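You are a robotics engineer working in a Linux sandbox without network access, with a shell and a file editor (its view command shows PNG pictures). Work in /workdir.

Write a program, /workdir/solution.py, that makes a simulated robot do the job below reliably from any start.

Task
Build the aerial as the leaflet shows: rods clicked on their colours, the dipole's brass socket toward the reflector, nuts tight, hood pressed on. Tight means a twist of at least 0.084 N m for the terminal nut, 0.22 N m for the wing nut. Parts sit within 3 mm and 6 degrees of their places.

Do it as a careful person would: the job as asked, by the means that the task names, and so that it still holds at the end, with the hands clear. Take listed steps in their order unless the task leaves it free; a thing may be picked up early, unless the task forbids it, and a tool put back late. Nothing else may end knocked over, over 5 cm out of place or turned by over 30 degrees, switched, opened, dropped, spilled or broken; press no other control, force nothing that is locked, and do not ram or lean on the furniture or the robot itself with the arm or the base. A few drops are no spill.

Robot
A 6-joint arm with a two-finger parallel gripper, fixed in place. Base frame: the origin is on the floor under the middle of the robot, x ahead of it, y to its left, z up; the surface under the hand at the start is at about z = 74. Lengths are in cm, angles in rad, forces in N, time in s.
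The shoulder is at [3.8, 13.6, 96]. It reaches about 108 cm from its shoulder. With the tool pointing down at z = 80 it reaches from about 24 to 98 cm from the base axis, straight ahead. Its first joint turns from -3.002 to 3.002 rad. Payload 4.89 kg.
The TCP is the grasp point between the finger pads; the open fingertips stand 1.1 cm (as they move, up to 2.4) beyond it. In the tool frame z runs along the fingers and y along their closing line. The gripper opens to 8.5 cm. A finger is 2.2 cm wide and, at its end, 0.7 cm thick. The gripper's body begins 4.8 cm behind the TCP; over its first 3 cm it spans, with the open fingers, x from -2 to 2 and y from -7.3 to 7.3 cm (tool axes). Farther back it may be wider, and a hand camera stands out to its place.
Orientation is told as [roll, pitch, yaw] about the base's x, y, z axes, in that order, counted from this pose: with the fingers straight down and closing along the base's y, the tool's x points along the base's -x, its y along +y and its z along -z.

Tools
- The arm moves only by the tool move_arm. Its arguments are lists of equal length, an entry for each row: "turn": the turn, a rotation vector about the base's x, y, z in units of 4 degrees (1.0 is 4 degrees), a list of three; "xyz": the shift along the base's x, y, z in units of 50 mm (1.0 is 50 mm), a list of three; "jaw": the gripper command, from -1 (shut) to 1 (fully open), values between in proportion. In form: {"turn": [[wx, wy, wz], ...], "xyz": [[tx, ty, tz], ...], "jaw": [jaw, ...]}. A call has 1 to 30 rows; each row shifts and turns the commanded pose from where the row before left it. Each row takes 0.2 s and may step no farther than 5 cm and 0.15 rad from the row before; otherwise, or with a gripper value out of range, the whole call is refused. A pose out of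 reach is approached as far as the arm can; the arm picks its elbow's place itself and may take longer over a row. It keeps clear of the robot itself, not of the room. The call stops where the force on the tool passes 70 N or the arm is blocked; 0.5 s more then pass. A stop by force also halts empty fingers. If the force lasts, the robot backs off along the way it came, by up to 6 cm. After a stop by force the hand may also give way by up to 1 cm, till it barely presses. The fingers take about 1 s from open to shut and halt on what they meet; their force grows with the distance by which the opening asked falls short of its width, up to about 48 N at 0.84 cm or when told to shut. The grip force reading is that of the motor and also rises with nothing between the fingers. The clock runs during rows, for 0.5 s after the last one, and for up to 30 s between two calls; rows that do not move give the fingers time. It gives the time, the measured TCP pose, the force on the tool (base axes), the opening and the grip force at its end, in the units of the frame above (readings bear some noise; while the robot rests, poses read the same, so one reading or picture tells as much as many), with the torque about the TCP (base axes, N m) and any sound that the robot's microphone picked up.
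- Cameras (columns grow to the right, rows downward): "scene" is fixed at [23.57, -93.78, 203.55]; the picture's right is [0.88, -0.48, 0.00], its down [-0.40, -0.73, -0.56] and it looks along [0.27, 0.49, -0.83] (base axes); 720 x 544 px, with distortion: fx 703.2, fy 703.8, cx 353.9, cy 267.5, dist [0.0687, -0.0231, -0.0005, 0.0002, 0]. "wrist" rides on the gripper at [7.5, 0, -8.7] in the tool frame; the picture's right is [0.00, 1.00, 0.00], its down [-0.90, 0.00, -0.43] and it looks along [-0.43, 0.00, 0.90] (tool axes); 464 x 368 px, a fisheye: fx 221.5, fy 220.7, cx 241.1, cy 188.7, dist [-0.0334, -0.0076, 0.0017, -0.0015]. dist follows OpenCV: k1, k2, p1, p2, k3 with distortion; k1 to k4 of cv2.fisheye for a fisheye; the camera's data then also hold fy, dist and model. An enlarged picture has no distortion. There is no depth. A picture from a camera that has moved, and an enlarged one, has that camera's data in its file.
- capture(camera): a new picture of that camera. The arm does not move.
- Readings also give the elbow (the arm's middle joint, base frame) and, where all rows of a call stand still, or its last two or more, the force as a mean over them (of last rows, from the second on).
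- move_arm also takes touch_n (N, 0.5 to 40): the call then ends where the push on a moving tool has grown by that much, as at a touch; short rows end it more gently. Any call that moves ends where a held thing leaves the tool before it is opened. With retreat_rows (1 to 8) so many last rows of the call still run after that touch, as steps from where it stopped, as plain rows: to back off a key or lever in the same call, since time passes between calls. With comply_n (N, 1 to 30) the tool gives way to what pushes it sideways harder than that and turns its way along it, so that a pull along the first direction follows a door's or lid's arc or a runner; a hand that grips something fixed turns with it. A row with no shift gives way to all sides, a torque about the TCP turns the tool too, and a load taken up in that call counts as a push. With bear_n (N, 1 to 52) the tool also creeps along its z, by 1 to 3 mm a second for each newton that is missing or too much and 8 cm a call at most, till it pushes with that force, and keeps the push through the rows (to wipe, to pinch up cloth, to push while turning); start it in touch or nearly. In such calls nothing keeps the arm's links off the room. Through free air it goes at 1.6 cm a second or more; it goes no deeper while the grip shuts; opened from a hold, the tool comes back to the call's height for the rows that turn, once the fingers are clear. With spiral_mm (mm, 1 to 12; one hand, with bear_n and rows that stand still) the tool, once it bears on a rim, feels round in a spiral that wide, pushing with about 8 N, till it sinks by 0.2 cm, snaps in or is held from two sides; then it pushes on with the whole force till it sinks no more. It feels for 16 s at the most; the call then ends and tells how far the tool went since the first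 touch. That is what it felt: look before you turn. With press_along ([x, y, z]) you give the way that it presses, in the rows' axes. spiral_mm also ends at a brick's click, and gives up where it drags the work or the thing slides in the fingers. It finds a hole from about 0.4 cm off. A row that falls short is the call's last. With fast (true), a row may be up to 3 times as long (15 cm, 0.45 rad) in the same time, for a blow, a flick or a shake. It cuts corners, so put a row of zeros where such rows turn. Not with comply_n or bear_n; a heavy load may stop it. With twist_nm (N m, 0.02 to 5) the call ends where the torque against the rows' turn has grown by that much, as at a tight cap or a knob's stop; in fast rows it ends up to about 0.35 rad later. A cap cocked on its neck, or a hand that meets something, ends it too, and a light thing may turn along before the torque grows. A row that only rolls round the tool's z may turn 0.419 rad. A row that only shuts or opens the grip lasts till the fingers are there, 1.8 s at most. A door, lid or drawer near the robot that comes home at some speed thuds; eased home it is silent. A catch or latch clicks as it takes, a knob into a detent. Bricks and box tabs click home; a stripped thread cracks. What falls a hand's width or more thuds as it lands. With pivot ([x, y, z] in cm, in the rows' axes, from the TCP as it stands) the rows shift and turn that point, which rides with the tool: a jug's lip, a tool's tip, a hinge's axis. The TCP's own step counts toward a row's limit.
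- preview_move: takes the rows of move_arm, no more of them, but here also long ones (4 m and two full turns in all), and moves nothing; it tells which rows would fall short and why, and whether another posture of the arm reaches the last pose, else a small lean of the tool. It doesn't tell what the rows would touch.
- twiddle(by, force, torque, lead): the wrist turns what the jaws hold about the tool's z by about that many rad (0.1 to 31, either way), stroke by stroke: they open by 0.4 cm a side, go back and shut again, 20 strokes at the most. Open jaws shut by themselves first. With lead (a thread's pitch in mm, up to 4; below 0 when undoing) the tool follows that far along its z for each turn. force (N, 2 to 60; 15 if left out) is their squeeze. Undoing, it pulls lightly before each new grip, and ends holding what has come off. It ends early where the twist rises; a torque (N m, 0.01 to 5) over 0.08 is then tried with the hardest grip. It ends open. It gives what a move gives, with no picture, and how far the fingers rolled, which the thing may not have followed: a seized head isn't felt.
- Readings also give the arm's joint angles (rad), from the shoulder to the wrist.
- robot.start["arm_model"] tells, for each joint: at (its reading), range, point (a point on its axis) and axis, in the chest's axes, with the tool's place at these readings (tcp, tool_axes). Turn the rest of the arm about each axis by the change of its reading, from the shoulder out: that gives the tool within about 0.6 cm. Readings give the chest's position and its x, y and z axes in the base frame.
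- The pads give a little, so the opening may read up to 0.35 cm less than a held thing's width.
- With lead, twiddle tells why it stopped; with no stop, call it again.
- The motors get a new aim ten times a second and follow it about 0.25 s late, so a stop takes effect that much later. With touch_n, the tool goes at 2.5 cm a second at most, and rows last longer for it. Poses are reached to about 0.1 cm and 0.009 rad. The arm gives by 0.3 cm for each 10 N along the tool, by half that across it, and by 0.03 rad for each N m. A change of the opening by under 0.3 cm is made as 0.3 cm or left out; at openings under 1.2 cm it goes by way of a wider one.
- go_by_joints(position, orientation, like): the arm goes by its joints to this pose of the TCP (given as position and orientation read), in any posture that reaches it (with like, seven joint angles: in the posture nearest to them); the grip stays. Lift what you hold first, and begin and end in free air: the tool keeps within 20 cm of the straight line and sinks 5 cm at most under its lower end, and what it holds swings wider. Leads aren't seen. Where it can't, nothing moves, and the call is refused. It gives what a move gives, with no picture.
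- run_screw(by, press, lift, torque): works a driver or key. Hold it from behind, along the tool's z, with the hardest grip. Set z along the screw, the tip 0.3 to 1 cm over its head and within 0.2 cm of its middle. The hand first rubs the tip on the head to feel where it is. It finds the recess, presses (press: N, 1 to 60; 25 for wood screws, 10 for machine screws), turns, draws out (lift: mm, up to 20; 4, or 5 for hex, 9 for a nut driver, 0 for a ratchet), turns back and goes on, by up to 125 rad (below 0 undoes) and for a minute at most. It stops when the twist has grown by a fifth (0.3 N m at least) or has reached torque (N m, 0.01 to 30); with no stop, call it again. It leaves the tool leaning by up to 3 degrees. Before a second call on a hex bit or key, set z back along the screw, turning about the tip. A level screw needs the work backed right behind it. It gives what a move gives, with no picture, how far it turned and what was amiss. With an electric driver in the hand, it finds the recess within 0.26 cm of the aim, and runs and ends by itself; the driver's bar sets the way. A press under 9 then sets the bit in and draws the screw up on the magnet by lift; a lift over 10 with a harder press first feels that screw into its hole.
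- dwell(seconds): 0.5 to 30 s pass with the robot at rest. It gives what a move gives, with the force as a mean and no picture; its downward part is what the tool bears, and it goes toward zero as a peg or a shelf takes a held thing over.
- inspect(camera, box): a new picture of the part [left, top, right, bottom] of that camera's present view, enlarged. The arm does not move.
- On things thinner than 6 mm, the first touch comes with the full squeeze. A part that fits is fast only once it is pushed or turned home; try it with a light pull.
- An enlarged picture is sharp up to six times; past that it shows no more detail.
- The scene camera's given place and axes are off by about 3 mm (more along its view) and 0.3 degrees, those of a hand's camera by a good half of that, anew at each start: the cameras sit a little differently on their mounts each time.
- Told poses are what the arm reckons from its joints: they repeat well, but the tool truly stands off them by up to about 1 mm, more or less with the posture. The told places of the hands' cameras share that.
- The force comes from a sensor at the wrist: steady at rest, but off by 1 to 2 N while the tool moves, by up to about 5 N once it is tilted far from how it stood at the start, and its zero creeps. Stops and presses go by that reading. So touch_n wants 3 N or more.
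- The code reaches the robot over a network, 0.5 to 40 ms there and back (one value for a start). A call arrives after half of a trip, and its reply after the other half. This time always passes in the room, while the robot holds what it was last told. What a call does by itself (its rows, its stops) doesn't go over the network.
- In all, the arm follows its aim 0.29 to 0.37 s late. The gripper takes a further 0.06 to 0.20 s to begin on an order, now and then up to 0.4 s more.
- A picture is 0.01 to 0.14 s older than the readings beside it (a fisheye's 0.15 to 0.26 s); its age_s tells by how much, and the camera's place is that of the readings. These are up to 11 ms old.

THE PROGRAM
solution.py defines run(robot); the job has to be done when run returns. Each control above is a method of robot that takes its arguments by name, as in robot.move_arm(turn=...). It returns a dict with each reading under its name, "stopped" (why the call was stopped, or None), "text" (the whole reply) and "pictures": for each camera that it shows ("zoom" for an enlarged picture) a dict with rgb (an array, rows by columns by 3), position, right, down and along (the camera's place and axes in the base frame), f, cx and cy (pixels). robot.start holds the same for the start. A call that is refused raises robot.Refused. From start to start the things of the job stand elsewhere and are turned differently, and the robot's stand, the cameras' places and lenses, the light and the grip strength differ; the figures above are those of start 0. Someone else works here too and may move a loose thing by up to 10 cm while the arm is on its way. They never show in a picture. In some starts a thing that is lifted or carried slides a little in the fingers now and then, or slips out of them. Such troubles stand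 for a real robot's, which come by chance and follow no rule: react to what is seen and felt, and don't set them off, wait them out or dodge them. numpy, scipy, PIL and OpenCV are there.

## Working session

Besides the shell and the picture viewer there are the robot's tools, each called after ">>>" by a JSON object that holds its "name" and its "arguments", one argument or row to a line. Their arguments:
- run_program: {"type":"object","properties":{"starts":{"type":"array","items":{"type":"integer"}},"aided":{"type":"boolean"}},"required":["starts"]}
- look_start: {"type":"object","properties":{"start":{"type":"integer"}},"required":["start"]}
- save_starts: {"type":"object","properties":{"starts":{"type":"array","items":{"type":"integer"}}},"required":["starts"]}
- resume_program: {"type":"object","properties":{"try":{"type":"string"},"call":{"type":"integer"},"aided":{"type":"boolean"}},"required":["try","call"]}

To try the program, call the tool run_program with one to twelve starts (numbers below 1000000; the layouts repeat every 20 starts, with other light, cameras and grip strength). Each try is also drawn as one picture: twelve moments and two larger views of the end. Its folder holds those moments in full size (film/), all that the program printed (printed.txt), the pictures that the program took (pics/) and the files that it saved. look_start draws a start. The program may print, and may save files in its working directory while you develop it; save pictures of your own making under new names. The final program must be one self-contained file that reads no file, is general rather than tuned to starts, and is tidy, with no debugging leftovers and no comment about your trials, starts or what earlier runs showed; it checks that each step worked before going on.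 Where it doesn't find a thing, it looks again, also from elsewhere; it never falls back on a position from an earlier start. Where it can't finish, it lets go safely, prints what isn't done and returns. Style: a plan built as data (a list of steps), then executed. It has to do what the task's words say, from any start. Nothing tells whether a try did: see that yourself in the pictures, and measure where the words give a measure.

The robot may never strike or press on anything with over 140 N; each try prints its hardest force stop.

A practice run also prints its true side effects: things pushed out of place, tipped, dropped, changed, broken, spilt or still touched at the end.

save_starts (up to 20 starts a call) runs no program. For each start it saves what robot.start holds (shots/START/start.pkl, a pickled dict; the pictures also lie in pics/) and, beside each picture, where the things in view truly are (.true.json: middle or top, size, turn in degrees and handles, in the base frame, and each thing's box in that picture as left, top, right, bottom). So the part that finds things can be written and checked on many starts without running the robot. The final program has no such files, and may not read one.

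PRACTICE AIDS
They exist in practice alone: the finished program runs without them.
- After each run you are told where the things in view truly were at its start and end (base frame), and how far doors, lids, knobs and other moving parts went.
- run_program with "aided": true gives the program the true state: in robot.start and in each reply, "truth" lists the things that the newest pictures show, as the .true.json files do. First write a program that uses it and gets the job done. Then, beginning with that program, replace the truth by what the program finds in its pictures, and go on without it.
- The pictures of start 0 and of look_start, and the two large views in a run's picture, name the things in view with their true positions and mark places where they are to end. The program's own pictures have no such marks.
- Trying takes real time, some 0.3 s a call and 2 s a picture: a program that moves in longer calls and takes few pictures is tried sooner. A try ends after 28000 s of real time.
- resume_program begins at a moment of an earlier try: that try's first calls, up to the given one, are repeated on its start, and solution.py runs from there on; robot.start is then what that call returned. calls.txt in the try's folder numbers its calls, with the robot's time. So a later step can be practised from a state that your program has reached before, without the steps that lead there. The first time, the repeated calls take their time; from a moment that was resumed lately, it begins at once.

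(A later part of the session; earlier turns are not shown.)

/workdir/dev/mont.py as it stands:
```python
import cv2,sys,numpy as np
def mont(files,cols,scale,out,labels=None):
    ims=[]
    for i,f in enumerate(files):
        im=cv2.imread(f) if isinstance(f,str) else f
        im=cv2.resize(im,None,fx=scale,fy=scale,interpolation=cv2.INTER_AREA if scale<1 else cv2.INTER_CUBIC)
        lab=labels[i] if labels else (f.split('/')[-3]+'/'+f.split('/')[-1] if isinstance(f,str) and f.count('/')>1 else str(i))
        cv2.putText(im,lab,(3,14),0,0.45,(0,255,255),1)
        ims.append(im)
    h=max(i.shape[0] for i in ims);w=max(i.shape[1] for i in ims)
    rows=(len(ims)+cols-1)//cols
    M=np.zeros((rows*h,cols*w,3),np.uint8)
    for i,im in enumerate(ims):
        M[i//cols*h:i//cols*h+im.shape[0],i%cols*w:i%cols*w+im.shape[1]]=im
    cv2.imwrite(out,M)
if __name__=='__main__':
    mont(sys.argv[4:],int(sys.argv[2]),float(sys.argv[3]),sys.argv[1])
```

View /workdir/runs/066_start1014/film.png

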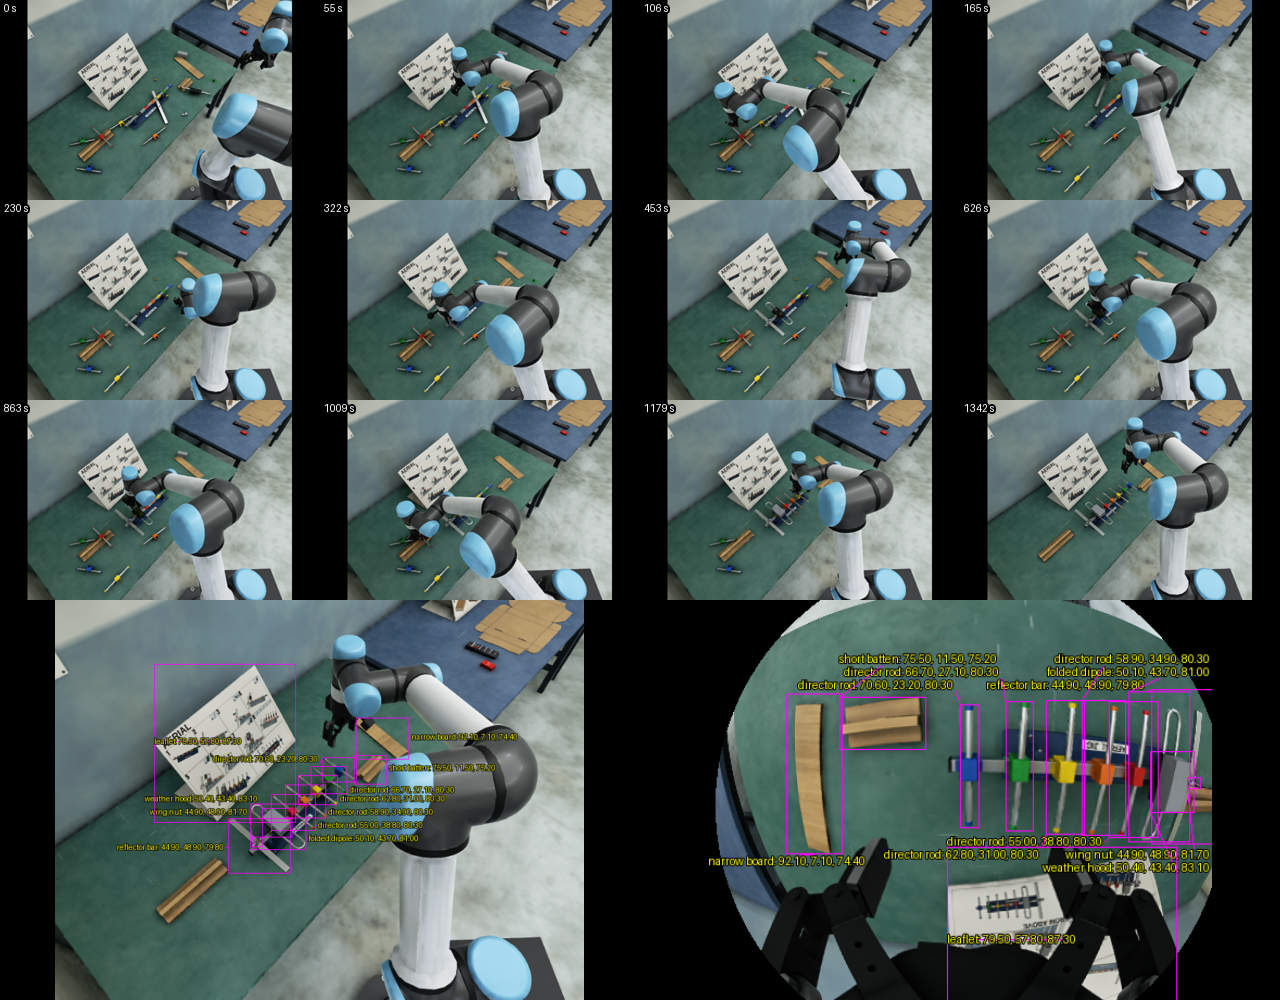

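```bash
cd /workdir && awk '$1>=419 && $1<=472' runs/066_start1014/log.txt | cut -c1-190; cat src/70_handling.py
```

```text
 419 study second nut True [65.9 25.3 75.3] tilt 89 lift 0.68 
 419 pick second nut w1.70 lean 45/14 hold [0.64 0.00 2.18] out [-1.5 -0.4 2.6] to [60.4 12.8 74.6] tilt 89
 423     move_arm {'touch_n': 5} 8 p [63.98 24.15 78.48] F [2.0 -2.4 2.4] M [-0.01 0.32 0.20] op 2.72 stopped in row 6: touch 
 424 SETBACK the fingers met something on their way to the second nut op [2.72, None, 2.72, 2.72]
 434 study second nut True [65.9 25.2 75.2] tilt 89 lift 0.62 
 434 pick second nut w1.70 lean 45/14 hold [-0.64 -0.00 2.18] out [-1.5 -0.4 2.6] to [60.4 13.2 74.6] tilt 89
 439     move_arm {'touch_n': 5} 8 p [64.26 24.30 77.96] F [2.6 -2.4 1.5] M [-0.05 0.23 0.11] op 2.72 stopped in row 7: touch 
 440 SETBACK the fingers met something on their way to the second nut op [2.76, None, 2.72, 2.76]
 451 study second nut True [65.9 25.2 75.3] tilt 89 lift 0.66 
 451 pick second nut w1.70 lean 50/20 hold [0.84 0.00 2.01] out [-1.5 -0.4 2.6] to [60.4 12.8 74.6] tilt 89
 455     move_arm {'touch_n': 5} 9 p [63.88 24.12 78.24] F [2.5 -2.2 2.1] M [-0.06 0.41 0.23] op 2.72 stopped in row 7: touch 
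 456 SETBACK the fingers met something on their way to the second nut op [2.76, None, 2.72, 2.76]
 465 study second nut True [65.9 25.3 75.3] tilt 89 lift 0.65 
 465 pick second nut w2.25 lean 20/20 hold [-0.12 0.00 2.47] out [-1.5 0.4 2.6] to [66.3 24.5 75.3] tilt 89
 471   gripped 1.96
# ---------------------------------------------------------------- picking up and putting down

SQUEEZE = {"hood": 0.4}
FAIR_COST = 2.5


class Hands:
    """Picks things up, carries them and puts them down."""

    def __init__(self, arm, eyes, planner):
        self.arm, self.eyes, self.planner = arm, eyes, planner

    def pick(self, thing, move):
        """Grips a thing and gets it clear. Unless that works, the planner will prefer other grips from then on."""
        arm, (start, grip) = self.arm, move.way_in
        self.planner.misses.append(grip)
        arm.set_jaws(spare(move.width), 1)
        arm.travel(start)
        if not self.eyes.still_there(thing):
            raise Setback("the %s has moved" % thing.name)
        arm.move(shifted(grip, unit((start - grip)[:3, 3])), grip, step=0.5, touch_n=5, rest=1)
        if gap(arm.tool, grip)[0] > 0.3:
            arm.move(start)
            raise Setback("the fingers met something on their way to the %s" % thing.name)
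        arm.gripped = arm.set_jaws(0 if move.rough else move.width - SQUEEZE.get(thing.kind, 0.9), 3)
        if not (0.2 if move.rough else move.width - 0.38) < arm.gripped < move.width + 0.25:
            arm.set_jaws(spare(move.width))
            arm.move(start)
            raise Setback("the fingers did not close on the %s as they should" % thing.name)
        arm.load = Load(thing, shifted(move.hold, at(inv(arm.tool), grip[:3, 3]) * [1, 0, 1]))
        arm.move(*move.way_out, step=1.5)
        arm.check_load()
        self.planner.misses.pop()

    def tool_for(self, T, height=0.0):
        """The tool's pose that has the load this high above a pose."""
        return shifted(T @ inv(self.arm.load.hold), height * Z)

    def load_height(self):
        return lowest(self.arm.load.thing.shape, self.arm.aim @ self.arm.load.hold)

    def hover(self, T, height):
        """Carries the load to this high above a pose, and makes up for how it has slid."""
        self.arm.travel(self.tool_for(T, height + 1.0))
        self.arm.load = self.arm.load._replace(hold=self.eyes.in_hand(*self.arm.load))
        self.arm.move(self.tool_for(T, height))
        self.arm.check_load()

    def let_go(self, T=None):
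        """Opens the fingers, leaving the load where it is or where it will settle, and draws back."""
        arm = self.arm
        thing, hold = arm.load
        thing.pose, arm.load = arm.tool @ hold if T is None else T, None
        arm.set_jaws(spare(arm.gripped + 0.1), 3)
        way = self.planner.way_in(arm.aim, arm.gripped + 0.1)
        arm.move(shifted(arm.aim, -3.5 * arm.aim[:3, 2]) if way is None else way[0], step=1.2)

    def put_down(self, T):
        self.hover(T, 0.8)
        self.arm.move(self.tool_for(T, -0.12), step=0.12, touch_n=3)
        self.arm.check_load()
        self.let_go(T)

    def free(self):
        """Puts down whatever the hand still holds: on a bare spot, or for want of one on what is under it."""
        arm = self.arm
        if arm.load:
            arm.move(shifted(arm.aim, np.clip(13 - self.load_height(), 0, 3.5) * Z), step=1.0)
            arm.check_load()
            spot = self.planner.spot_for(arm.load, arm.aim, arm.opening)
            if spot is not None:
                arm.travel(self.tool_for(spot, 2.0))
            arm.move(shifted(arm.aim, -(self.load_height() + 1.0) * Z), step=0.15, touch_n=3)
            self.let_go()

    def drag(self, thing):
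        """Draws a thing out of a spot where the fingers can't get round it."""
        arm, way = self.arm, self.planner.to_open(thing)
        if way is None:
            raise Setback("there is no way to grip the %s" % thing.name)
        step = (way[1] - way[0])[:3, 3]
        arm.set_jaws(0)
        arm.travel(shifted(way[0], 1.5 * Z))
        arm.move(shifted(way[0], -0.4 * Z), step=0.15, touch_n=4, loaded=True)
        arm.move(arm.aim, rest=3, bear_n=7)
        arm.move(shifted(arm.aim, step), step=0.3, bear_n=7)
        arm.move(shifted(arm.aim, 3 * Z), step=1.2)
        thing.pose = shifted(thing.pose, step)

    def put_aside(self, thing, limit=FAIR_COST, depth=0):
        """Moves a thing to a bare spot; if it is hemmed in, a loose part that is in its way instead, or else drags it out."""
        move = self.planner.to_bench(thing, limit)
        if move is not None:
            self.pick(thing, move)
            return self.free() if move.rough else self.put_down(move.target)
        hindrance = self.planner.in_the_way(thing) if depth < 2 else None
        if hindrance is None:
            return self.drag(thing)
        self.eyes.locate(hindrance)
        return self.put_aside(hindrance, limit, depth + 1)

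    def fetch(self, thing, seat):
        """Takes a thing in a grip that suits its seat, first standing it up if need be; returns the seat turned to suit.

        The reflector's legs are too short for a leaning hand to stand it up on the bench, so it goes to its seat from its side.
        """
        for attempt in range(6):
            self.eyes.locate(thing)
            lenient = attempt > 1 or (thing.kind == "reflector" and thing.pose[2, 2] < 0.5)
            move = self.planner.to_seat(thing, seat, lenient)
            if move is not None:
                self.pick(thing, move)
                return move.target
            self.put_aside(thing, FAIR_COST + 0.5 * attempt)
        raise Setback("the %s won't stand up" % thing.name)
```

```bash
cd /workdir && cat src/65_planning.py
```

```text
# ---------------------------------------------------------------- grips and moves

Pinch = namedtuple("Pinch", "frame half cost skew", defaults=[0.0])
Grips = namedtuple("Grips", "tool width cost")
Move = namedtuple("Move", "hold width way_in way_out target rough", defaults=[False])

PAD = 1.1
SPARE = 1.0
DROP = 0.15
LEAST_TIPS = {"nut": 0.72}


def flat_pinch(axis, xs, ys, zs, cost=0.0):
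    """A block of a thing that the pads may squeeze along an axis."""
    spans, axes = np.array([xs, ys, zs], float), rot(swing_onto(Y, axis))
    return [Pinch(pose(spans.mean(1), axes), np.abs((spans[:, 1] - spans[:, 0]) / 2 @ axes), cost)]


def tube_pinches(x, z, ys, ways, cost):
    """Ways to squeeze a tube that runs along y, on either side of the thing's middle."""
    return [Pinch(pose((x, s * np.mean(ys), z), rot(angle * Y) @ rot(np.pi / 2 * Z)), np.array([np.ptp(ys) / 2, 0.3, 0.05]), cost)
            for s in both(1) for angle in np.arange(ways) * np.pi / ways]


def pinches_of(kind):
    if kind.endswith("rod"):
        return (flat_pinch(X, both(1.0), both(1.1), (0.1, 1.65)) + flat_pinch(Y, both(0.85), both(1.26), (-1.05, 1.65))
                + flat_pinch(Z, both(0.85), both(1.1), (-1.2, 1.8), 0.3) + tube_pinches(0, 1.2, (1.5, 6.2), 2, 0.8))
    return {
        "reflector": flat_pinch(X, both(0.9), both(11.8), (0.05, 0.75)) + flat_pinch(Z, both(0.85), both(11.8), (0, 0.8), 0.3)
        + flat_pinch(Y, both(0.8), both(1.26), (-1.1, -0.1), 0.3),
        "wing nut": flat_pinch(Y, both(0.2), both(0.69), (0.05, 0.75)) + flat_pinch(X, both(1.85), both(0.18), (1.2, 1.3), 0.3)
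        + [flat_pinch(Z, both(0.05), both(0.15), (0, 1.66), 0.5)[0]._replace(skew=0.7)],
        "dipole": flat_pinch(X, both(2.1), both(3.5), (0.1, 1.45)) + flat_pinch(Y, both(1.9), both(3.7), (0.1, 1.45), 0.4)
        + [p for ys in ((-9, -4), (4, 9)) for p in flat_pinch(X, both(1.8), ys, (0.85, 0.95), 0.3)]
        + [p for x in both(1.5) for p in tube_pinches(x, 0.9, (4, 9), 6, 0.8)],
        "balun": flat_pinch(X, both(0.9), both(0.45), (0.3, 1.1)) + flat_pinch(Y, both(0.7), both(0.65), (0.3, 1.1))
        + flat_pinch(X, both(1.2), both(2.8), (0, 0.16), 1.0) + flat_pinch(Y, both(1.1), both(2.9), (0, 0.16), 1.0),
        "nut": flat_pinch(Y, both(0.15), both(0.66), (0.05, 1.65)) + flat_pinch(Z, both(0.45), both(0.45), (0, 1.7), 0.6),
        "hood": flat_pinch(X, both(2.1), both(3.6), (0.9, 2.8)) + flat_pinch(Y, both(2.0), both(3.7), (0.9, 2.8), 0.3)
        + flat_pinch(Z, both(2.0), both(3.6), (0, 2.9), 0.8),
    }[kind]


def pinch_grips(shape, pinch):
    """Grips on a pinch from all round its axis. Dear are those that cover little of it, leave no margin or lie off the middle."""
    width = 2 * pinch.half[1]
    patch = np.array([(x, 0, z) for x in spread(pinch.half[0], 0.2 if pinch.half[0] > 0.3 else 0.1) for z in spread(pinch.half[2], 0.1)])
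    body = carry(inv(pinch.frame), np.concatenate([shape.outline, shape.skin[:, :3]]))
    beside = body[np.abs(np.abs(body[:, 1]) - width / 2 - 1.0) < 0.92]
    tools, covers, costs = [], [], []
    for axes in rot(np.radians(np.arange(0, 360, 5.0))[:, None] * Y):
        (x, _, z), (bx, _, bz) = (patch @ axes).T, (beside @ axes).T
        skew_x, _, skew_z = np.abs(pinch.skew * axes[0])
        sides = np.linspace(-1, 1, 11 if pinch.cost > 0.7 else 31) * (x.max() + 0.9)
        ends = z.min() + skew_z + np.arange(0.2, min(np.ptp(z) + 0.9, 3), 0.2 if x.max() > 2 else 0.1)
        side, end = np.array(list(itertools.product(sides, ends))).T[..., None]
        inside = np.minimum(PAD - skew_x - np.abs(x - side), end - skew_z - z)
        depth, covered = inside.max(-1), np.clip(inside / 0.45, 0, 1)
        leeway = np.maximum(np.abs(bx - side) - PAD, bz - end).min(-1, initial=1)
        free = (leeway > 0.2) & (depth > 0.19)
        middles = carry(pinch.frame, covered @ patch / np.maximum(covered.sum(-1, keepdims=True), 1e-6))[free]
        tools.append((pinch.frame @ pose(np.c_[side, 0 * side, end - fingertip(width)] @ axes.T, axes))[free])
        covers.append(covered.sum(-1)[free])
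        risk = sum(0.1 / (np.minimum(margin[free], 0.6) - 0.12) - 0.2 for margin in (depth, leeway))
        costs.append(0.08 * np.linalg.norm(middles - shape.middle, axis=-1) + risk)
    tools, covers, costs = map(np.concatenate, (tools, covers, costs))
    shares = np.minimum(covers / np.minimum(covers.max(), 110), 1)
    keep = shares > 0.025
    tools = np.concatenate([tools[keep], tools[keep] @ pose(axes=rot(np.pi * Z))])
    return Grips(tools, np.full(len(tools), width), np.tile(pinch.cost + costs[keep] - 0.6 * np.log(shares[keep]), 2))


@functools.cache
def grips_of(kind):
    """All grips on a kind of thing, with the tool's pose in the thing's frame."""
    return Grips(*map(np.concatenate, zip(*(pinch_grips(SHAPES[kind], pinch) for pinch in pinches_of(kind)))))


def rough_grips(thing):
    """Tool poses that shut on a small thing or an end of it from any side, leaving it to turn as it will; and these grips."""
    body = carry(thing.pose, thing.shape.outline) - thing.middle()
    choices = itertools.product(spread(np.pi, np.pi / 12), spread(1.25, 0.12), spread(thing.shape.radius, 0.25), (0.2, 0.45))
    yaw, lean, side, lift = np.array(list(choices)).T
    axes = rot(yaw[:, None] * Z) @ TOOL_DOWN @ rot(lean[:, None] * Y)
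    depths = (body[:, 2].min() + lift + PAD * np.abs(axes[:, 2, 0]) - side * axes[:, 2, 0]) / axes[:, 2, 2]
    x, y, z = np.moveaxis(body @ axes, -1, 0)
    inside = np.minimum(PAD - np.abs(x - side[:, None]), np.minimum(depths[:, None] - z, z + 3 - depths[:, None]))
    low, high = y.min(1, where=inside > -0.2, initial=9), y.max(1, where=inside > -0.2, initial=-9)
    widths = np.ceil(4 * (high - low)) / 4
    tools = pose(thing.middle(), axes) @ pose(np.c_[side, (high + low) / 2, depths - fingertip(1.0)])
    costs = 0.7 * np.abs(side) + 0.1 * widths + 0.4 * np.maximum(-depths, 0) + 4 * tightness(inside.max(1) - 0.3, 0.1) + lean_cost(tools)
    keep = np.isfinite(costs)
    keep[keep] = headroom(tools[keep], widths[keep]) > 0
    return tools[keep], Grips(inv(thing.pose) @ tools[keep], widths[keep], costs[keep])


def twins(kind, T):
    """The poses in which a thing is the same as in T."""
    count = {"nut": 12, "dipole": 1}.get(kind, 2)
    return T @ pose(axes=rot(np.arange(count)[:, None] * 2 * np.pi / count * Z))


def spare(width):
    """The opening with which the fingers go round a thing of this width."""
    return min(width + SPARE, FULL_OPENING)


def tightness(gaps, least):
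    """A cost that grows as a gap shrinks, and has no bound below the least."""
    return np.where(gaps < least, np.inf, 0.12 / np.maximum(gaps, least))


def by_width(widths, function):
    """Gathers function(which, width) over the sets of grips that have the same width."""
    result = np.zeros(len(widths))
    for width in np.unique(widths):
        result[widths == width] = function(widths == width, width)
    return result


def headroom(tools, widths):
    """How far hands stay above the bench, open or shut."""
    def lowest_ball(which, width):
        balls = np.concatenate([hand_balls(width), hand_balls(spare(width))])
        balls = balls[ConvexHull(balls[:, :3] * (1 + 0.05 * balls[:, 3:])).vertices]
        return (tools[which, 2, :3] @ balls[:, :3].T - balls[:, 3]).min(-1) + tools[which, 2, 3] - BENCH_Z
    return by_width(widths, lowest_ball)


def lean_cost(tools):
    upright = -tools[:, 2, 2]
    return np.where(upright > 0.35, 0.4 * (1 - upright) + 3 * np.maximum(0.6 - upright, 0), np.inf)


def bench_cost(T, grips):
    """The cost of the hand's lean and of its nearness to the bench, for each grip on a thing in a pose."""
    costs = lean_cost(T[:3, :3] @ grips.tool[:, :3, :3])
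    some = np.isfinite(costs)
    costs[some] += 0.3 * tightness(headroom(T @ grips.tool[some], grips.width[some]) + 0.1, 0.08)
    return costs


@functools.cache
def landings_of(kind):
    """The axes with which a thing may be let go on the bench. The wing nut and the reflector may be left to tip into a rest."""
    tipping = {"wing nut": np.outer([0, 0.5, -0.5, 1.9, -1.9, 2.09, -2.09, np.pi], X),
               "reflector": np.outer([0, 0.48, -0.48, np.pi / 2, -np.pi / 2, np.pi], Y)}
    return rot(tipping[kind]) if kind in tipping else rests_of(kind)


def landing_cost(kind, landing, grips):
    return bench_cost(laid(SHAPES[kind], np.zeros(3), landings_of(kind)[landing], DROP), grips)


@functools.cache
def righting_grips(kind, landing):
    """The best grips that right a thing after a landing, on the bench or in its seat: one for each side that the camera may be on."""
    grips, rest = grips_of(kind), max(rests_of(kind), key=lambda axes: axes[2] @ landings_of(kind)[landing][2])
    lying, ups = laid(SHAPES[kind], np.zeros(3), rest), landings_of(kind)[:, 2, 2]
    onward = [landing_cost(kind, i, grips) for i in np.flatnonzero(ups > min(ups[landing] + 0.45, 0.8))]
    costs = grips.cost + bench_cost(lying, grips) + np.min(onward + [1.5 + lean_cost(grips.tool)], 0)
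    sides = (lying[:3, :3] @ grips.tool[:, :3, 0].T)[::2].sum(0) > 0
    best = [np.flatnonzero(sides == side)[costs[sides == side].argmin()] for side in (False, True)]
    return [(grips.tool[i], grips.width[i], costs[i]) for i in best if np.isfinite(costs[i])]


class Planner:
    """Chooses how to grip a thing, how to get it out, and where to put it down if it can't go straight to its seat."""

    def __init__(self, room):
        self.room, self.misses, self.dead_ends = room, [], []
        self.dice = np.random.default_rng(2)

    def reach_cost(self, tools):
        """The cost of the arm's posture at each tool pose and a little above it."""
        angles, slack, _ = self.room.linkage.solve(tools)
        slack = np.minimum(slack, self.room.linkage.solve(shifted(tools, 5 * Z))[1])
        costs = 0.02 * angles[:, 5] ** 2 + 0.3 * (1 - np.sin(angles[:, 4])) + 4 * np.maximum(0.3 - slack, 0)
        return np.where(slack > 0.17, costs, np.inf)

    def pick_cost(self, tools):
        """The cost of the arm's posture, and more where a grip has failed before."""
        return self.reach_cost(tools) + sum(0.8 * (stride(tools, T) < 5) for T in self.misses)

    def room_cost(self, tools, widths, thing):
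        """The cost of the gaps that open hands and the arm keep at these tool poses."""
        skip = (thing,)
        gaps = by_width(widths, lambda which, width: np.minimum(
            self.room.hand_gap(tools[which], spare(width), skip, bench=False),
            self.room.hand_gap(tools[which], width, skip, bench=False)))
        return tightness(gaps, 0.13) + tightness(self.room.arm_gap(tools) - 1.0, 0.2)

    def shortlist(self, costs, count):
        """The cheapest entries and a sample of the dearer ones."""
        finite = np.flatnonzero(np.isfinite(costs))
        return finite[np.argsort(costs[finite] - 0.25 * self.dice.gumbel(size=len(finite)))[:count]]

    def reachable(self, thing):
        """The grips that the arm can bring to a thing without touching the bench, with the thing's pose for each."""
        grips = grips_of(thing.kind)
        poses = twins(thing.kind, thing.pose)[:6 if thing.kind == "nut" else 1]
        costs = np.array([grips.cost + bench_cost(T, grips) for T in poses])
        which, index = np.nonzero(np.isfinite(costs))
        tools = poses[which] @ grips.tool[index]
        return tools, Grips(grips.tool[index], grips.width[index], costs[which, index] + self.pick_cost(tools))

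    def ways_out(self, thing, count=700):
        """Lists of poses that get a thing clear, so that it can rise freely after the last; short ones come first."""
        T, dice, found = thing.pose, self.dice, []
        ways = [[shifted(T, 3 * unit(Z + d))] for d in [0 * Z, *0.6 * ring(1, 9, 12)]]
        if gap(T, self.room.seat_of(thing))[0] < 1:
            return ways[:1]
        for length in np.linspace(1, 20 ** 0.5, count) ** 2:
            lifted = shifted(T, dice.uniform(0.55, 1.8) * Z)
            direction = rot(dice.choice([0, np.pi, *dice.uniform(-np.pi, np.pi, 4)]) * Z) @ unit(T[:3, 1] * [1, 1, 0])
            yaw = dice.choice([0, dice.uniform(-1, 1)]) * min(length / 5, 0.9)
            ways.append([lifted, shifted(turned(lifted, yaw * Z, thing.middle()), length * direction)])
        for way in ways:
            poses = self.along(T, way, 10)
            gaps = self.room.clearance(carry(poses, thing.shape.outline), 0.0, (thing,))
            if (gaps >= np.clip(0.15 * stride(poses, T) - 0.3, min(gaps[0], 0) - 0.1, 0.4)).all():
                found.append(way)
            if len(found) >= 14:
                break
        return found

    @staticmethod
    def along(start, way, rise):
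        """Closely spaced poses from a start along a way, and straight up from its end."""
        stops = [start, *way, shifted(way[-1], rise * Z)]
        return np.concatenate([start[None]] + [line(a, b, 0.7, 0.06) for a, b in zip(stops, stops[1:])])

    def clear_way(self, tool, opening, ways, skip):
        """The first of these lists of tool poses that the hand can follow and rise from; None if none."""
        for way in ways:
            tools = self.along(tool, way, 3)
            gaps = np.minimum(self.room.hand_gap(tools, opening, skip), self.room.arm_gap(tools) - 0.8)
            if gaps[1:].min() >= np.clip(gaps[0] - 0.3, 0.02, 0.25):
                return way
        return None

    def way_in(self, tool, width):
        """Where the open hand starts from to get to a grip, or goes to when it leaves it."""
        ways = [[shifted(tool, length * unit(share * Z - (1 - share) * tool[:3, 2]))]
                for length in (3.5, 7, 12) for share in (0, 0.5, 1)]
        return self.clear_way(tool, spare(width), ways, ())

    def complete(self, thing, tools, grips, target_for, limit=np.inf):
        """The cheapest of these grips for which there are ways in and out and a target."""
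        some = self.shortlist(np.where(grips.cost < limit, grips.cost, np.inf), 1500)
        if not len(some):
            return None
        costs = grips.cost[some] + self.room_cost(tools[some], grips.width[some], thing)
        costs[costs > limit] = np.inf
        ranked = [i for i in np.r_[np.argsort(costs)[:8], self.shortlist(costs, 50)] if np.isfinite(costs[i])]
        ways = self.ways_out(thing) if ranked else []
        for i in some[ranked] if ways else []:
            load, width = Load(thing, inv(grips.tool[i])), grips.width[i]
            way_in = self.way_in(tools[i], width)
            carried = (way @ inv(thing.pose) @ tools[i] for way in ways)
            way_out = None if way_in is None else self.clear_way(tools[i], width, carried, (thing,))
            target = None if way_out is None else target_for(load, width, way_out[-1])
            if target is not None:
                return Move(load.hold, width, [way_in[0], tools[i]], list(way_out), target)
        return None

    def to_seat(self, thing, seat, lenient):
        """A move that takes a thing to its seat, in an upright hand near its middle unless lenient; None if there is none."""
        tools, grips = self.reachable(thing)
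        offsets, turned_on = np.hypot(*grips.tool[:, :2, 3].T), thing.kind.endswith("nut")
        plain = (grips.tool[:, 2, 2] < -0.9999) & (offsets < (0.25 if turned_on else 3.0))
        costs = np.where(plain, 0, 1.5 + lean_cost(grips.tool) if lenient and not turned_on else np.inf)
        grips = grips._replace(cost=grips.cost + costs + offsets * (4 if turned_on else 0.15))
        suited = grips.tool[:, 2, 3] - fingertip(grips.width) > LEAST_TIPS.get(thing.kind, -9)
        keep = self.shortlist(np.where(suited, grips.cost, np.inf), 60 if thing.kind == "nut" else 400)
        tools, grips = tools[keep], Grips(*(column[keep] for column in grips))
        if not len(keep):
            return None
        seats = twins(thing.kind, seat)
        costs = np.array([self.reach_cost(T @ grips.tool) + self.room_cost(T @ grips.tool, grips.width, thing) for T in seats])

        def best_seat(load, width, start):
            i = np.abs(grips.tool - inv(load.hold)).sum((1, 2)).argmin()
            T = seats[costs[:, i].argmin()]
            return T if self.room.route(start, shifted(T @ grips.tool[i], 3 * Z), width, load) is not None else None
        return self.complete(thing, tools, grips._replace(cost=grips.cost + costs.min(0)), best_seat)

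    def to_bench(self, thing, limit=np.inf):
        """A move that puts a thing on a bare spot, as nearly upright as a grip within the limit of cost allows; else None."""
        tools, grips = self.reachable(thing)
        self.dead_ends.append((thing, thing.pose))
        ups = landings_of(thing.kind)[:, 2, 2]
        all_costs = np.array([grips.cost + landing_cost(thing.kind, i, grips) for i in range(len(ups))])
        for landing in np.argsort(all_costs.min(1, initial=9) - 2 * ups - 20 * np.digitize(ups, (-0.8, 0.8))):
            costs = all_costs[landing]
            spots = functools.cache(lambda: self.spots(thing, landing))
            move = self.complete(thing, tools, grips._replace(cost=costs), lambda *held: self.best_spot(*spots(), *held), limit)
            if move is not None:
                return move
        if limit < np.inf:
            return self.to_bench(thing)
        return self.anyhow(thing) if thing.kind.endswith("nut") else None

    def anyhow(self, thing):
        """A move that gets a thing out in a rough grip; None if there is none."""
        tools, grips = rough_grips(thing)
        costs = grips.cost + self.pick_cost(tools) + self.room_cost(tools, 0.3 * grips.width, thing)
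        move = self.complete(thing, tools, grips._replace(cost=costs), lambda *held: thing.pose)
        return move and move._replace(rough=True)

    def spot_for(self, load, tool, width):
        """A bare spot for what the hand holds, with the landing that is nearest to how it hangs; None if there is none."""
        load.thing.pose = tool @ load.hold
        landing = np.argmax(landings_of(load.thing.kind)[:, 2] @ load.thing.pose[2, :3])
        return self.best_spot(*self.spots(load.thing, landing), load, width, tool)

    def spots(self, thing, landing):
        """Poses on the bench for a landing, and their costs: cheap is what is roomy, near by, new and handy for the next grip."""
        room, base, shape = self.room, self.room.linkage.base, thing.shape
        places = carry(room.bench.pose, [(x, y, 0) for x in spread(BENCH_HALF[0], 3) for y in spread(BENCH_HALF[1], 3)])
        radii = np.linalg.norm((places - base)[:, :2], axis=1)
        places = places[(radii > 34) & (radii < 90) & (room.inland(places) > 7)]
        axes = rot(spread(np.pi, np.pi / 6)[:, None] * Z) @ landings_of(thing.kind)[landing]
        poses = laid(shape, np.repeat(places, len(axes), 0), np.tile(axes, (len(places), 1, 1)))
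        marks = carry(poses, shape.middle + np.linspace(-1, 1, 9)[:, None] * shape.high[1] * Y).reshape(-1, 3)
        free = np.min([t.distance(marks, 12) for t in room.others(thing)] + [room.off_site(marks), room.inland(marks)], 0)
        free = free.reshape(-1, 9).min(-1) - np.linalg.norm((shape.high - shape.low)[::2]) / 2
        middles = at(poses, shape.middle)
        costs = 20 * tightness(free, 0.7) + 0.012 * np.linalg.norm(middles - thing.middle(), axis=1)
        costs += np.square((np.linalg.norm((middles - base)[:, :2], axis=1) - 56) / 35)
        for earlier in [twins(thing.kind, T) for which, T in self.dead_ends if which is thing]:
            costs += 4 * (stride(poses, earlier[:, None]).min(0) < 16)
        some = self.shortlist(costs, 700)
        poses, costs = poses[some], costs[some]
        onward = [cost + self.reach_cost(poses @ tool) + 6 * self.room_cost(poses @ tool, np.full(len(some), width), thing)
                  for tool, width, cost in righting_grips(thing.kind, landing) if len(some)]
        return poses, costs + (np.minimum(np.min(onward, 0), 9) if onward else 0)

    def best_spot(self, poses, costs, load, width, start):
        tools = poses @ inv(load.hold)
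        costs = costs + self.reach_cost(tools)
        some = self.shortlist(costs, 150)
        if not len(some):
            return None
        costs = costs[some] + 6 * self.room_cost(tools[some], np.full(len(some), width), load.thing)
        for i in some[np.argsort(costs)[:min(np.isfinite(costs).sum(), 4)]]:
            if self.room.route(start, shifted(tools[i], 2 * Z), width, load) is not None:
                return poses[i]
        return None

    def to_open(self, thing):
        """Tool poses between which the shut fingers, set on top of a thing, drag it into the open; None if there are none."""
        room, skip = self.room, (thing,)
        skin = carry(thing.pose, thing.shape.skin[:, :3])
        top = skin[skin[:, 2] > skin[:, 2].max() - 0.05].mean(0)
        starts = pose(top + fingertip(0) * Z, rot(spread(np.pi, np.pi / 6)[:, None] * Z) @ TOOL_DOWN)
        steps, outline = 3 * ring(1, 9, 24), carry(thing.pose, thing.shape.outline)
        gaps = room.clearance(outline + np.linspace(0, steps, 7)[..., None, :], 0.0, skip, bench=False)
        gains = np.where((gaps.min(0) > gaps[0] - 0.1) & (room.inland(top + steps) > 5), gaps[-1] - gaps[0], 0)
        for step in steps[np.argsort(-gains)[:np.sum(gains > 0.5)]]:
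            paths = shifted(starts, np.linspace(0 * step, step, 4)[:, None])
            costs = self.reach_cost(starts) + tightness(room.hand_gap(paths, 0, skip).min(0), 0.15) + tightness(room.arm_gap(starts), 1.2)
            if np.isfinite(costs.min()):
                return paths[[0, -1], costs.argmin()]
        return None

    def in_the_way(self, thing):
        """A loose part whose removal would let a thing be moved; None if there is none."""
        near = [t for t in self.room.others(thing) if not t.built and t.kind not in FLAT]
        outline = carry(thing.pose, thing.shape.outline)
        near = sorted((t for t in near if t.distance(outline, 9).min() < 8), key=lambda t: t.distance(outline, 9).min())[:3]
        for group in [[t] for t in near] + [near] * (len(near) > 1):
            rest = copy.copy(self.room)
            rest.things = {name: t for name, t in self.room.things.items() if t not in group}
            if Planner(rest).to_bench(thing) is not None:
                return group[0]
        return None
```

```bash
cd /workdir && ls runs/066_start1014/ runs/066_start1014/pics | head -40; sed -n 418,426p runs/066_start1014/calls.txt | cut -c1-400; cat dev/z.py; cat dev/lib.py
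```

```text
runs/066_start1014/:
calls.txt
events.pkl
film
film.png
log.txt
pics
printed.txt
solution.py
state_00.txt
state_01.txt
state_02.txt
state_03.txt
state_04.txt
state_05.txt
state_06.txt
state_07.txt
state_08.txt
state_09.txt
state_10.txt
state_11.txt
state_12.txt
state_13.txt
state_14.txt
state_15.txt
state_16.txt
state_17.txt
state_18.txt
state_19.txt
state_20.txt

runs/066_start1014/pics:
000_scene.json
000_scene.png
000_wrist.json
000_wrist.png
003_zoom.json
003_zoom.png
006_zoom.json
006_zoom.png
418 655.2 s inspect
419 655.3 s inspect
420 660.1 s move_arm
421 663.2 s move_arm
422 663.2 s inspect
423 665.0 s move_arm
424 665.9 s move_arm
425 667.1 s move_arm
426 669.6 s move_arm
# z.py run cols scale calls... : montage of the zoom pictures of these calls (a-b ranges allowed)
import sys,glob; sys.path.insert(0,'/workdir/dev'); from mont import mont
run=sys.argv[1] if sys.argv[1]!='-' else sorted(glob.glob('/workdir/runs/*'))[-1]
F=sorted(glob.glob(run+'/pics/*zoom.png'),key=lambda f:int(f.split('/')[-1].split('_')[0]))
D=dict(zip([int(l.split()[0]) for l in open(run+'/calls.txt') if l.split()[-1]=='inspect'][-len(F):],F)); sel=[]
for a in sys.argv[4:]:
    lo,hi=map(int,(a.split('-')*2)[:2]); sel+=[n for n in D if lo<=n<=hi]
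mont([D[n] for n in sel],int(sys.argv[2]),float(sys.argv[3]),'/workdir/tmp/m1.png',[str(n) for n in sel])
import os; os.environ["OMP_NUM_THREADS"]=os.environ["OPENBLAS_NUM_THREADS"]="1"
import glob,pickle,json,time,sys,os
sys.path.insert(0,'/workdir/dev')
exec(''.join(open(f).read()+'\n\n' for f in sorted(glob.glob('/workdir/src/*.py'))))
from mont import mont
import meas
def loadset(run):
    d=pickle.load(open(run+'/meta.pkl','rb')); F=sorted(glob.glob(run+'/pics/*zoom.png'),key=lambda f:int(os.path.basename(f).split('_')[0]))
    d['views']=[View(meas.load(f),m['tool'],m['opening']) for f,m in zip(F,d['meta'])]
    for v,m in zip(d['views'],d['meta']): v.tag=m['tag']
    px=np.concatenate([v.small.reshape(-1,3)[::7] for v in d['views'] if v.tag=='survey' or v.tag[0]=='wide']).astype(float)
    L=np.log(px+4); a=L[:,1]-L[:,0]; b=L[:,1]-L[:,2]; m=(a>.22)&(b>-.02)&(a+2*b>.4)&(a<.7)
    d['gains']=BENCH_GREEN/np.median(px[m],0)
    for v in d['views']: v.adjust(pose(),d['gains'])
    return d
def draw(v,things,scale=1,known=()):
    im=cv2.resize(v.rgb[...,::-1].copy(),None,fx=scale,fy=scale,interpolation=cv2.INTER_CUBIC)
    im=(255*(im/255.)**.75).astype(np.uint8)
    for t in things:
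        if t.pose is None: continue
        dep=v.expect([k for k in list(things)+list(known) if k is not t and k.pose is not None])[0].ravel()
        P,n,w=contour(t.shape,t.pose,v,dep)
        for p,ww in zip(v.project(P)[0],w): cv2.circle(im,tuple(int(x) for x in (p+.5)*scale-.5+.5),1 if scale>1 else 0,(255,0,255) if ww>.3 else (255,255,0),-1)
    return im
NAMES={'reflector bar':'reflector','balun board':'balun','wing nut':'wing nut','folded dipole':'dipole','terminal nut':'nut','weather hood':'hood','narrow board':'board','short batten':'short batten','long batten':'long batten','leaflet':'leaflet'}
def kind_of(t):
    if t['name']=='director rod': return {round(l,1):c+' rod' for c,l in ROD_LENGTHS.items()}[t['size'][1]]
    return NAMES.get(t['name'])
def tilt_of(T): return np.degrees(np.arccos(np.clip(T[2,2],-1,1)))
ORDER=['jig','leaflet','board','long batten','short batten','dipole']+[c+' rod' for c in ROD_LENGTHS]+['reflector','hood','balun','nut','nut','wing nut']
def surveyed(run,quiet=True):
    d=loadset(run); V=[v for v in d['views'] if v.tag=='survey']; n=int(run.split('start')[1])%20
    B=Thing('bench'); B.pose=bench_in([pickle.load(open(f'/workdir/shots/{n}/start.pkl','rb'))['pictures']['scene']]+[v.picture for v in V])
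    dice=np.random.default_rng(0); known=[B]
    allowed=lambda P:(BENCH_HALF-np.abs(carry(inv(B.pose),P)[...,:2])).min(-1)>0
    for k in ORDER:
        t0=time.time(); th=Thing(k); S=Search(th,V,known,dice); T=S.run(allowed)
        if T is None: print(k,'none'); continue
        th.pose=T; q=S.quality(T); known.append(th)
        tr=sorted([t for t in d['truth'] if kind_of(t)==k],key=lambda t:np.linalg.norm(t['centre']-th.middle())); th.truth=tr[0] if tr else None
        bad=tr and (np.linalg.norm(th.middle()-tr[0]['centre'])>.7+(k=='leaflet') or abs(tilt_of(T)-tr[0]['tilt'])>15)
        if bad or not quiet: print('%-13s q %.2f seen %.1f tilt %3.0f lift %.1f t %.1f'%(k,*q,tilt_of(T),lowest(th.shape,T),time.time()-t0),(th.middle()-tr[0]['centre']).round(1) if tr else th.middle().round(1),tr[0]['tilt'] if tr else '')
    d['known']=known; return d
def fitted(run):
    d=loadset(run); f=pickle.load(open(run+'/fit.pkl','rb')); d['known']=[]; d['C']=f['C']
    for k,T,tr in f['known']:
        th=Thing(k); th.pose=T; th.truth=tr; d['known'].append(th)
    for v in d['views']: v.adjust(f['C'],d['gains'])
    return d
def asmeas(v): return dict(position=v.eye,right=v.camera[:3,0],down=v.camera[:3,1],along=v.camera[:3,2],f=v.f,cx=v.centre[0],cy=v.centre[1],bgr=v.rgb[...,::-1].copy())
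def closeups(d,name,which='tight',k=0):
    i=[i for i,t in enumerate(d['parts']) if kind_of(t)==name][k]
    return [v for v in d['views'] if v.tag==(which,i)],d['parts'][i]
def load2(run):
    d=pickle.load(open(run+'/meta2.pkl','rb')); F=sorted(glob.glob(run+'/pics/*zoom.png'),key=lambda f:int(os.path.basename(f).split('_')[0]))
    d['views']=[View(meas.load(f),m['tool'],m['opening']) for f,m in zip(F,d['meta'])]
    for v,m in zip(d['views'],d['meta']): v.tag=m['tag']; v.adjust(d['C'],d['gains'])
    d['B']=Thing('bench'); d['B'].pose=d['bench']; d['things']={}
    for n,T in d['poses'].items():
        th=Thing(n,'nut' if n.startswith('nut') else n); th.pose=T; d['things'][n]=th
    return d
def truth_of(d,th,T=None):
    T=th.pose if T is None else T
    tr=[t for t in d['truth'] if kind_of(t)==th.kind]
    if not tr or T is None: return None
    return min(tr,key=lambda t:np.linalg.norm(t['centre']-at(T,th.shape.middle)))
def offline_eyes(d):
    room=Room(None,{n:Thing(n,'nut' if n.startswith('nut') else n) for n in d['poses']}); room.bench.pose=d['bench']
    E=Eyes.__new__(Eyes); E.room=room; E.dice=np.random.default_rng(1); E.gains=d['gains']; E.correction=d['C']; return E
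def offline_room(run):
    d=pickle.load(open(run+'/meta2.pkl','rb')); G=pickle.load(open(run+'/gt.pkl','rb'))
    st=pickle.load(open('/workdir/shots/%d/start.pkl'%(int(run.split('start')[1])%20),'rb'))
    N={'nut 1':'first nut','nut 2':'second nut'}
    room=Room(Linkage(st),{N.get(n,n):Thing(N.get(n,n),'nut' if n in N else n) for n in G}); room.bench.pose=d['bench']
    for n,T in G.items(): room.things[N.get(n,n)].pose=T
    return room
def lean(T): return np.degrees(np.arccos(-T[2,2].clip(-1,1)))
def state_room(path):
    import zlib,base64
    d=pickle.loads(zlib.decompress(base64.b64decode(open(path).read()))); T={n:Thing(n,t['kind']) for n,t in d['th'].items()}
    for n,t in d['th'].items(): T[n].__dict__.update({k:v for k,v in t.items() if k!='shape'})
    L=Linkage(pickle.load(open('/workdir/shots/0/start.pkl','rb'))); room=Room(L,T); room.bench.pose=d['bench']; return room
def zooms(run):
    F=sorted(glob.glob(run+'/pics/*zoom.png'),key=lambda f:int(f.split('/')[-1].split('_')[0]))
    return dict(zip([int(l.split()[0]) for l in open(run+'/calls.txt') if l.split()[-1]=='inspect'][-len(F):],F))
def state_of(path):
    import zlib,base64
    return pickle.loads(zlib.decompress(base64.b64decode(open(path).read())))
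def replay(run,state):
    """offline Eyes of a saved state, and a function that gives the views of a range of calls"""
    d=state_of(run+'/state_%s.txt'%state if '/' not in state else state); room=state_room(run+'/state_%s.txt'%state if '/' not in state else state)
    E=Eyes.__new__(Eyes); E.__dict__.update(d['e'],room=room); D=zooms(run)
    def views(a,b=None,opening=8.53):
        out=[]
        for n in D:
            if a<=n<=(b or a):
                p=meas.load(D[n]); v=View(p,camera_of(p)@inv(E.mount),opening); v.adjust(E.correction,E.gains); v.n=n; out.append(v)
        return out
    return E,room.things,views
def show(ims,cols=3,out='/workdir/tmp/m1.png'):
    while len(ims)%cols: ims=ims+[0*ims[0]]
    cv2.imwrite(out,np.vstack([np.hstack(ims[i:i+cols]) for i in range(0,len(ims),cols)]))
def events(run):
    out=[]
    with open(run+'/events.pkl','rb') as f:
        while True:
            try: out.append(pickle.load(f))
            except EOFError: break
    D=zooms(run)
    for e in out: e['files']=[D.get(n) for n,_,_ in e['shots']]; e['n']=e['shots'][0][0] if e['shots'] else -1; e['run']=run
    return out
LINK=Linkage(pickle.load(open('/workdir/shots/0/start.pkl','rb')))
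def stage(e,when='poses'):
    """offline eyes, things and views of a recorded event"""
    TH={n:Thing(n,'nut' if n in('first nut','second nut') else n) for n in e[when]}
    for n,t in TH.items(): t.pose=e[when][n]; t.built=n in e['built']
    room=Room(LINK,TH); room.bench.pose=e['bench']
    E=Eyes.__new__(Eyes); E.room=room; E.dice=np.random.default_rng(1); E.gains=e['gains']; E.correction=e['C']; V=[]
    for f,(n,tool,op) in zip(e['files'],e['shots']):
        v=View(meas.load(f),tool,op); v.adjust(e['C'],e['gains']); v.n=n; V.append(v)
    return E,TH,V
def true_of(e,t,T):
    c=[x for x in e['truth'] if 'size' in x and kind_of(x)==t.kind]
    return min(c,key=lambda x:np.linalg.norm(at(T,t.shape.middle)-x['centre'])) if c else None
```

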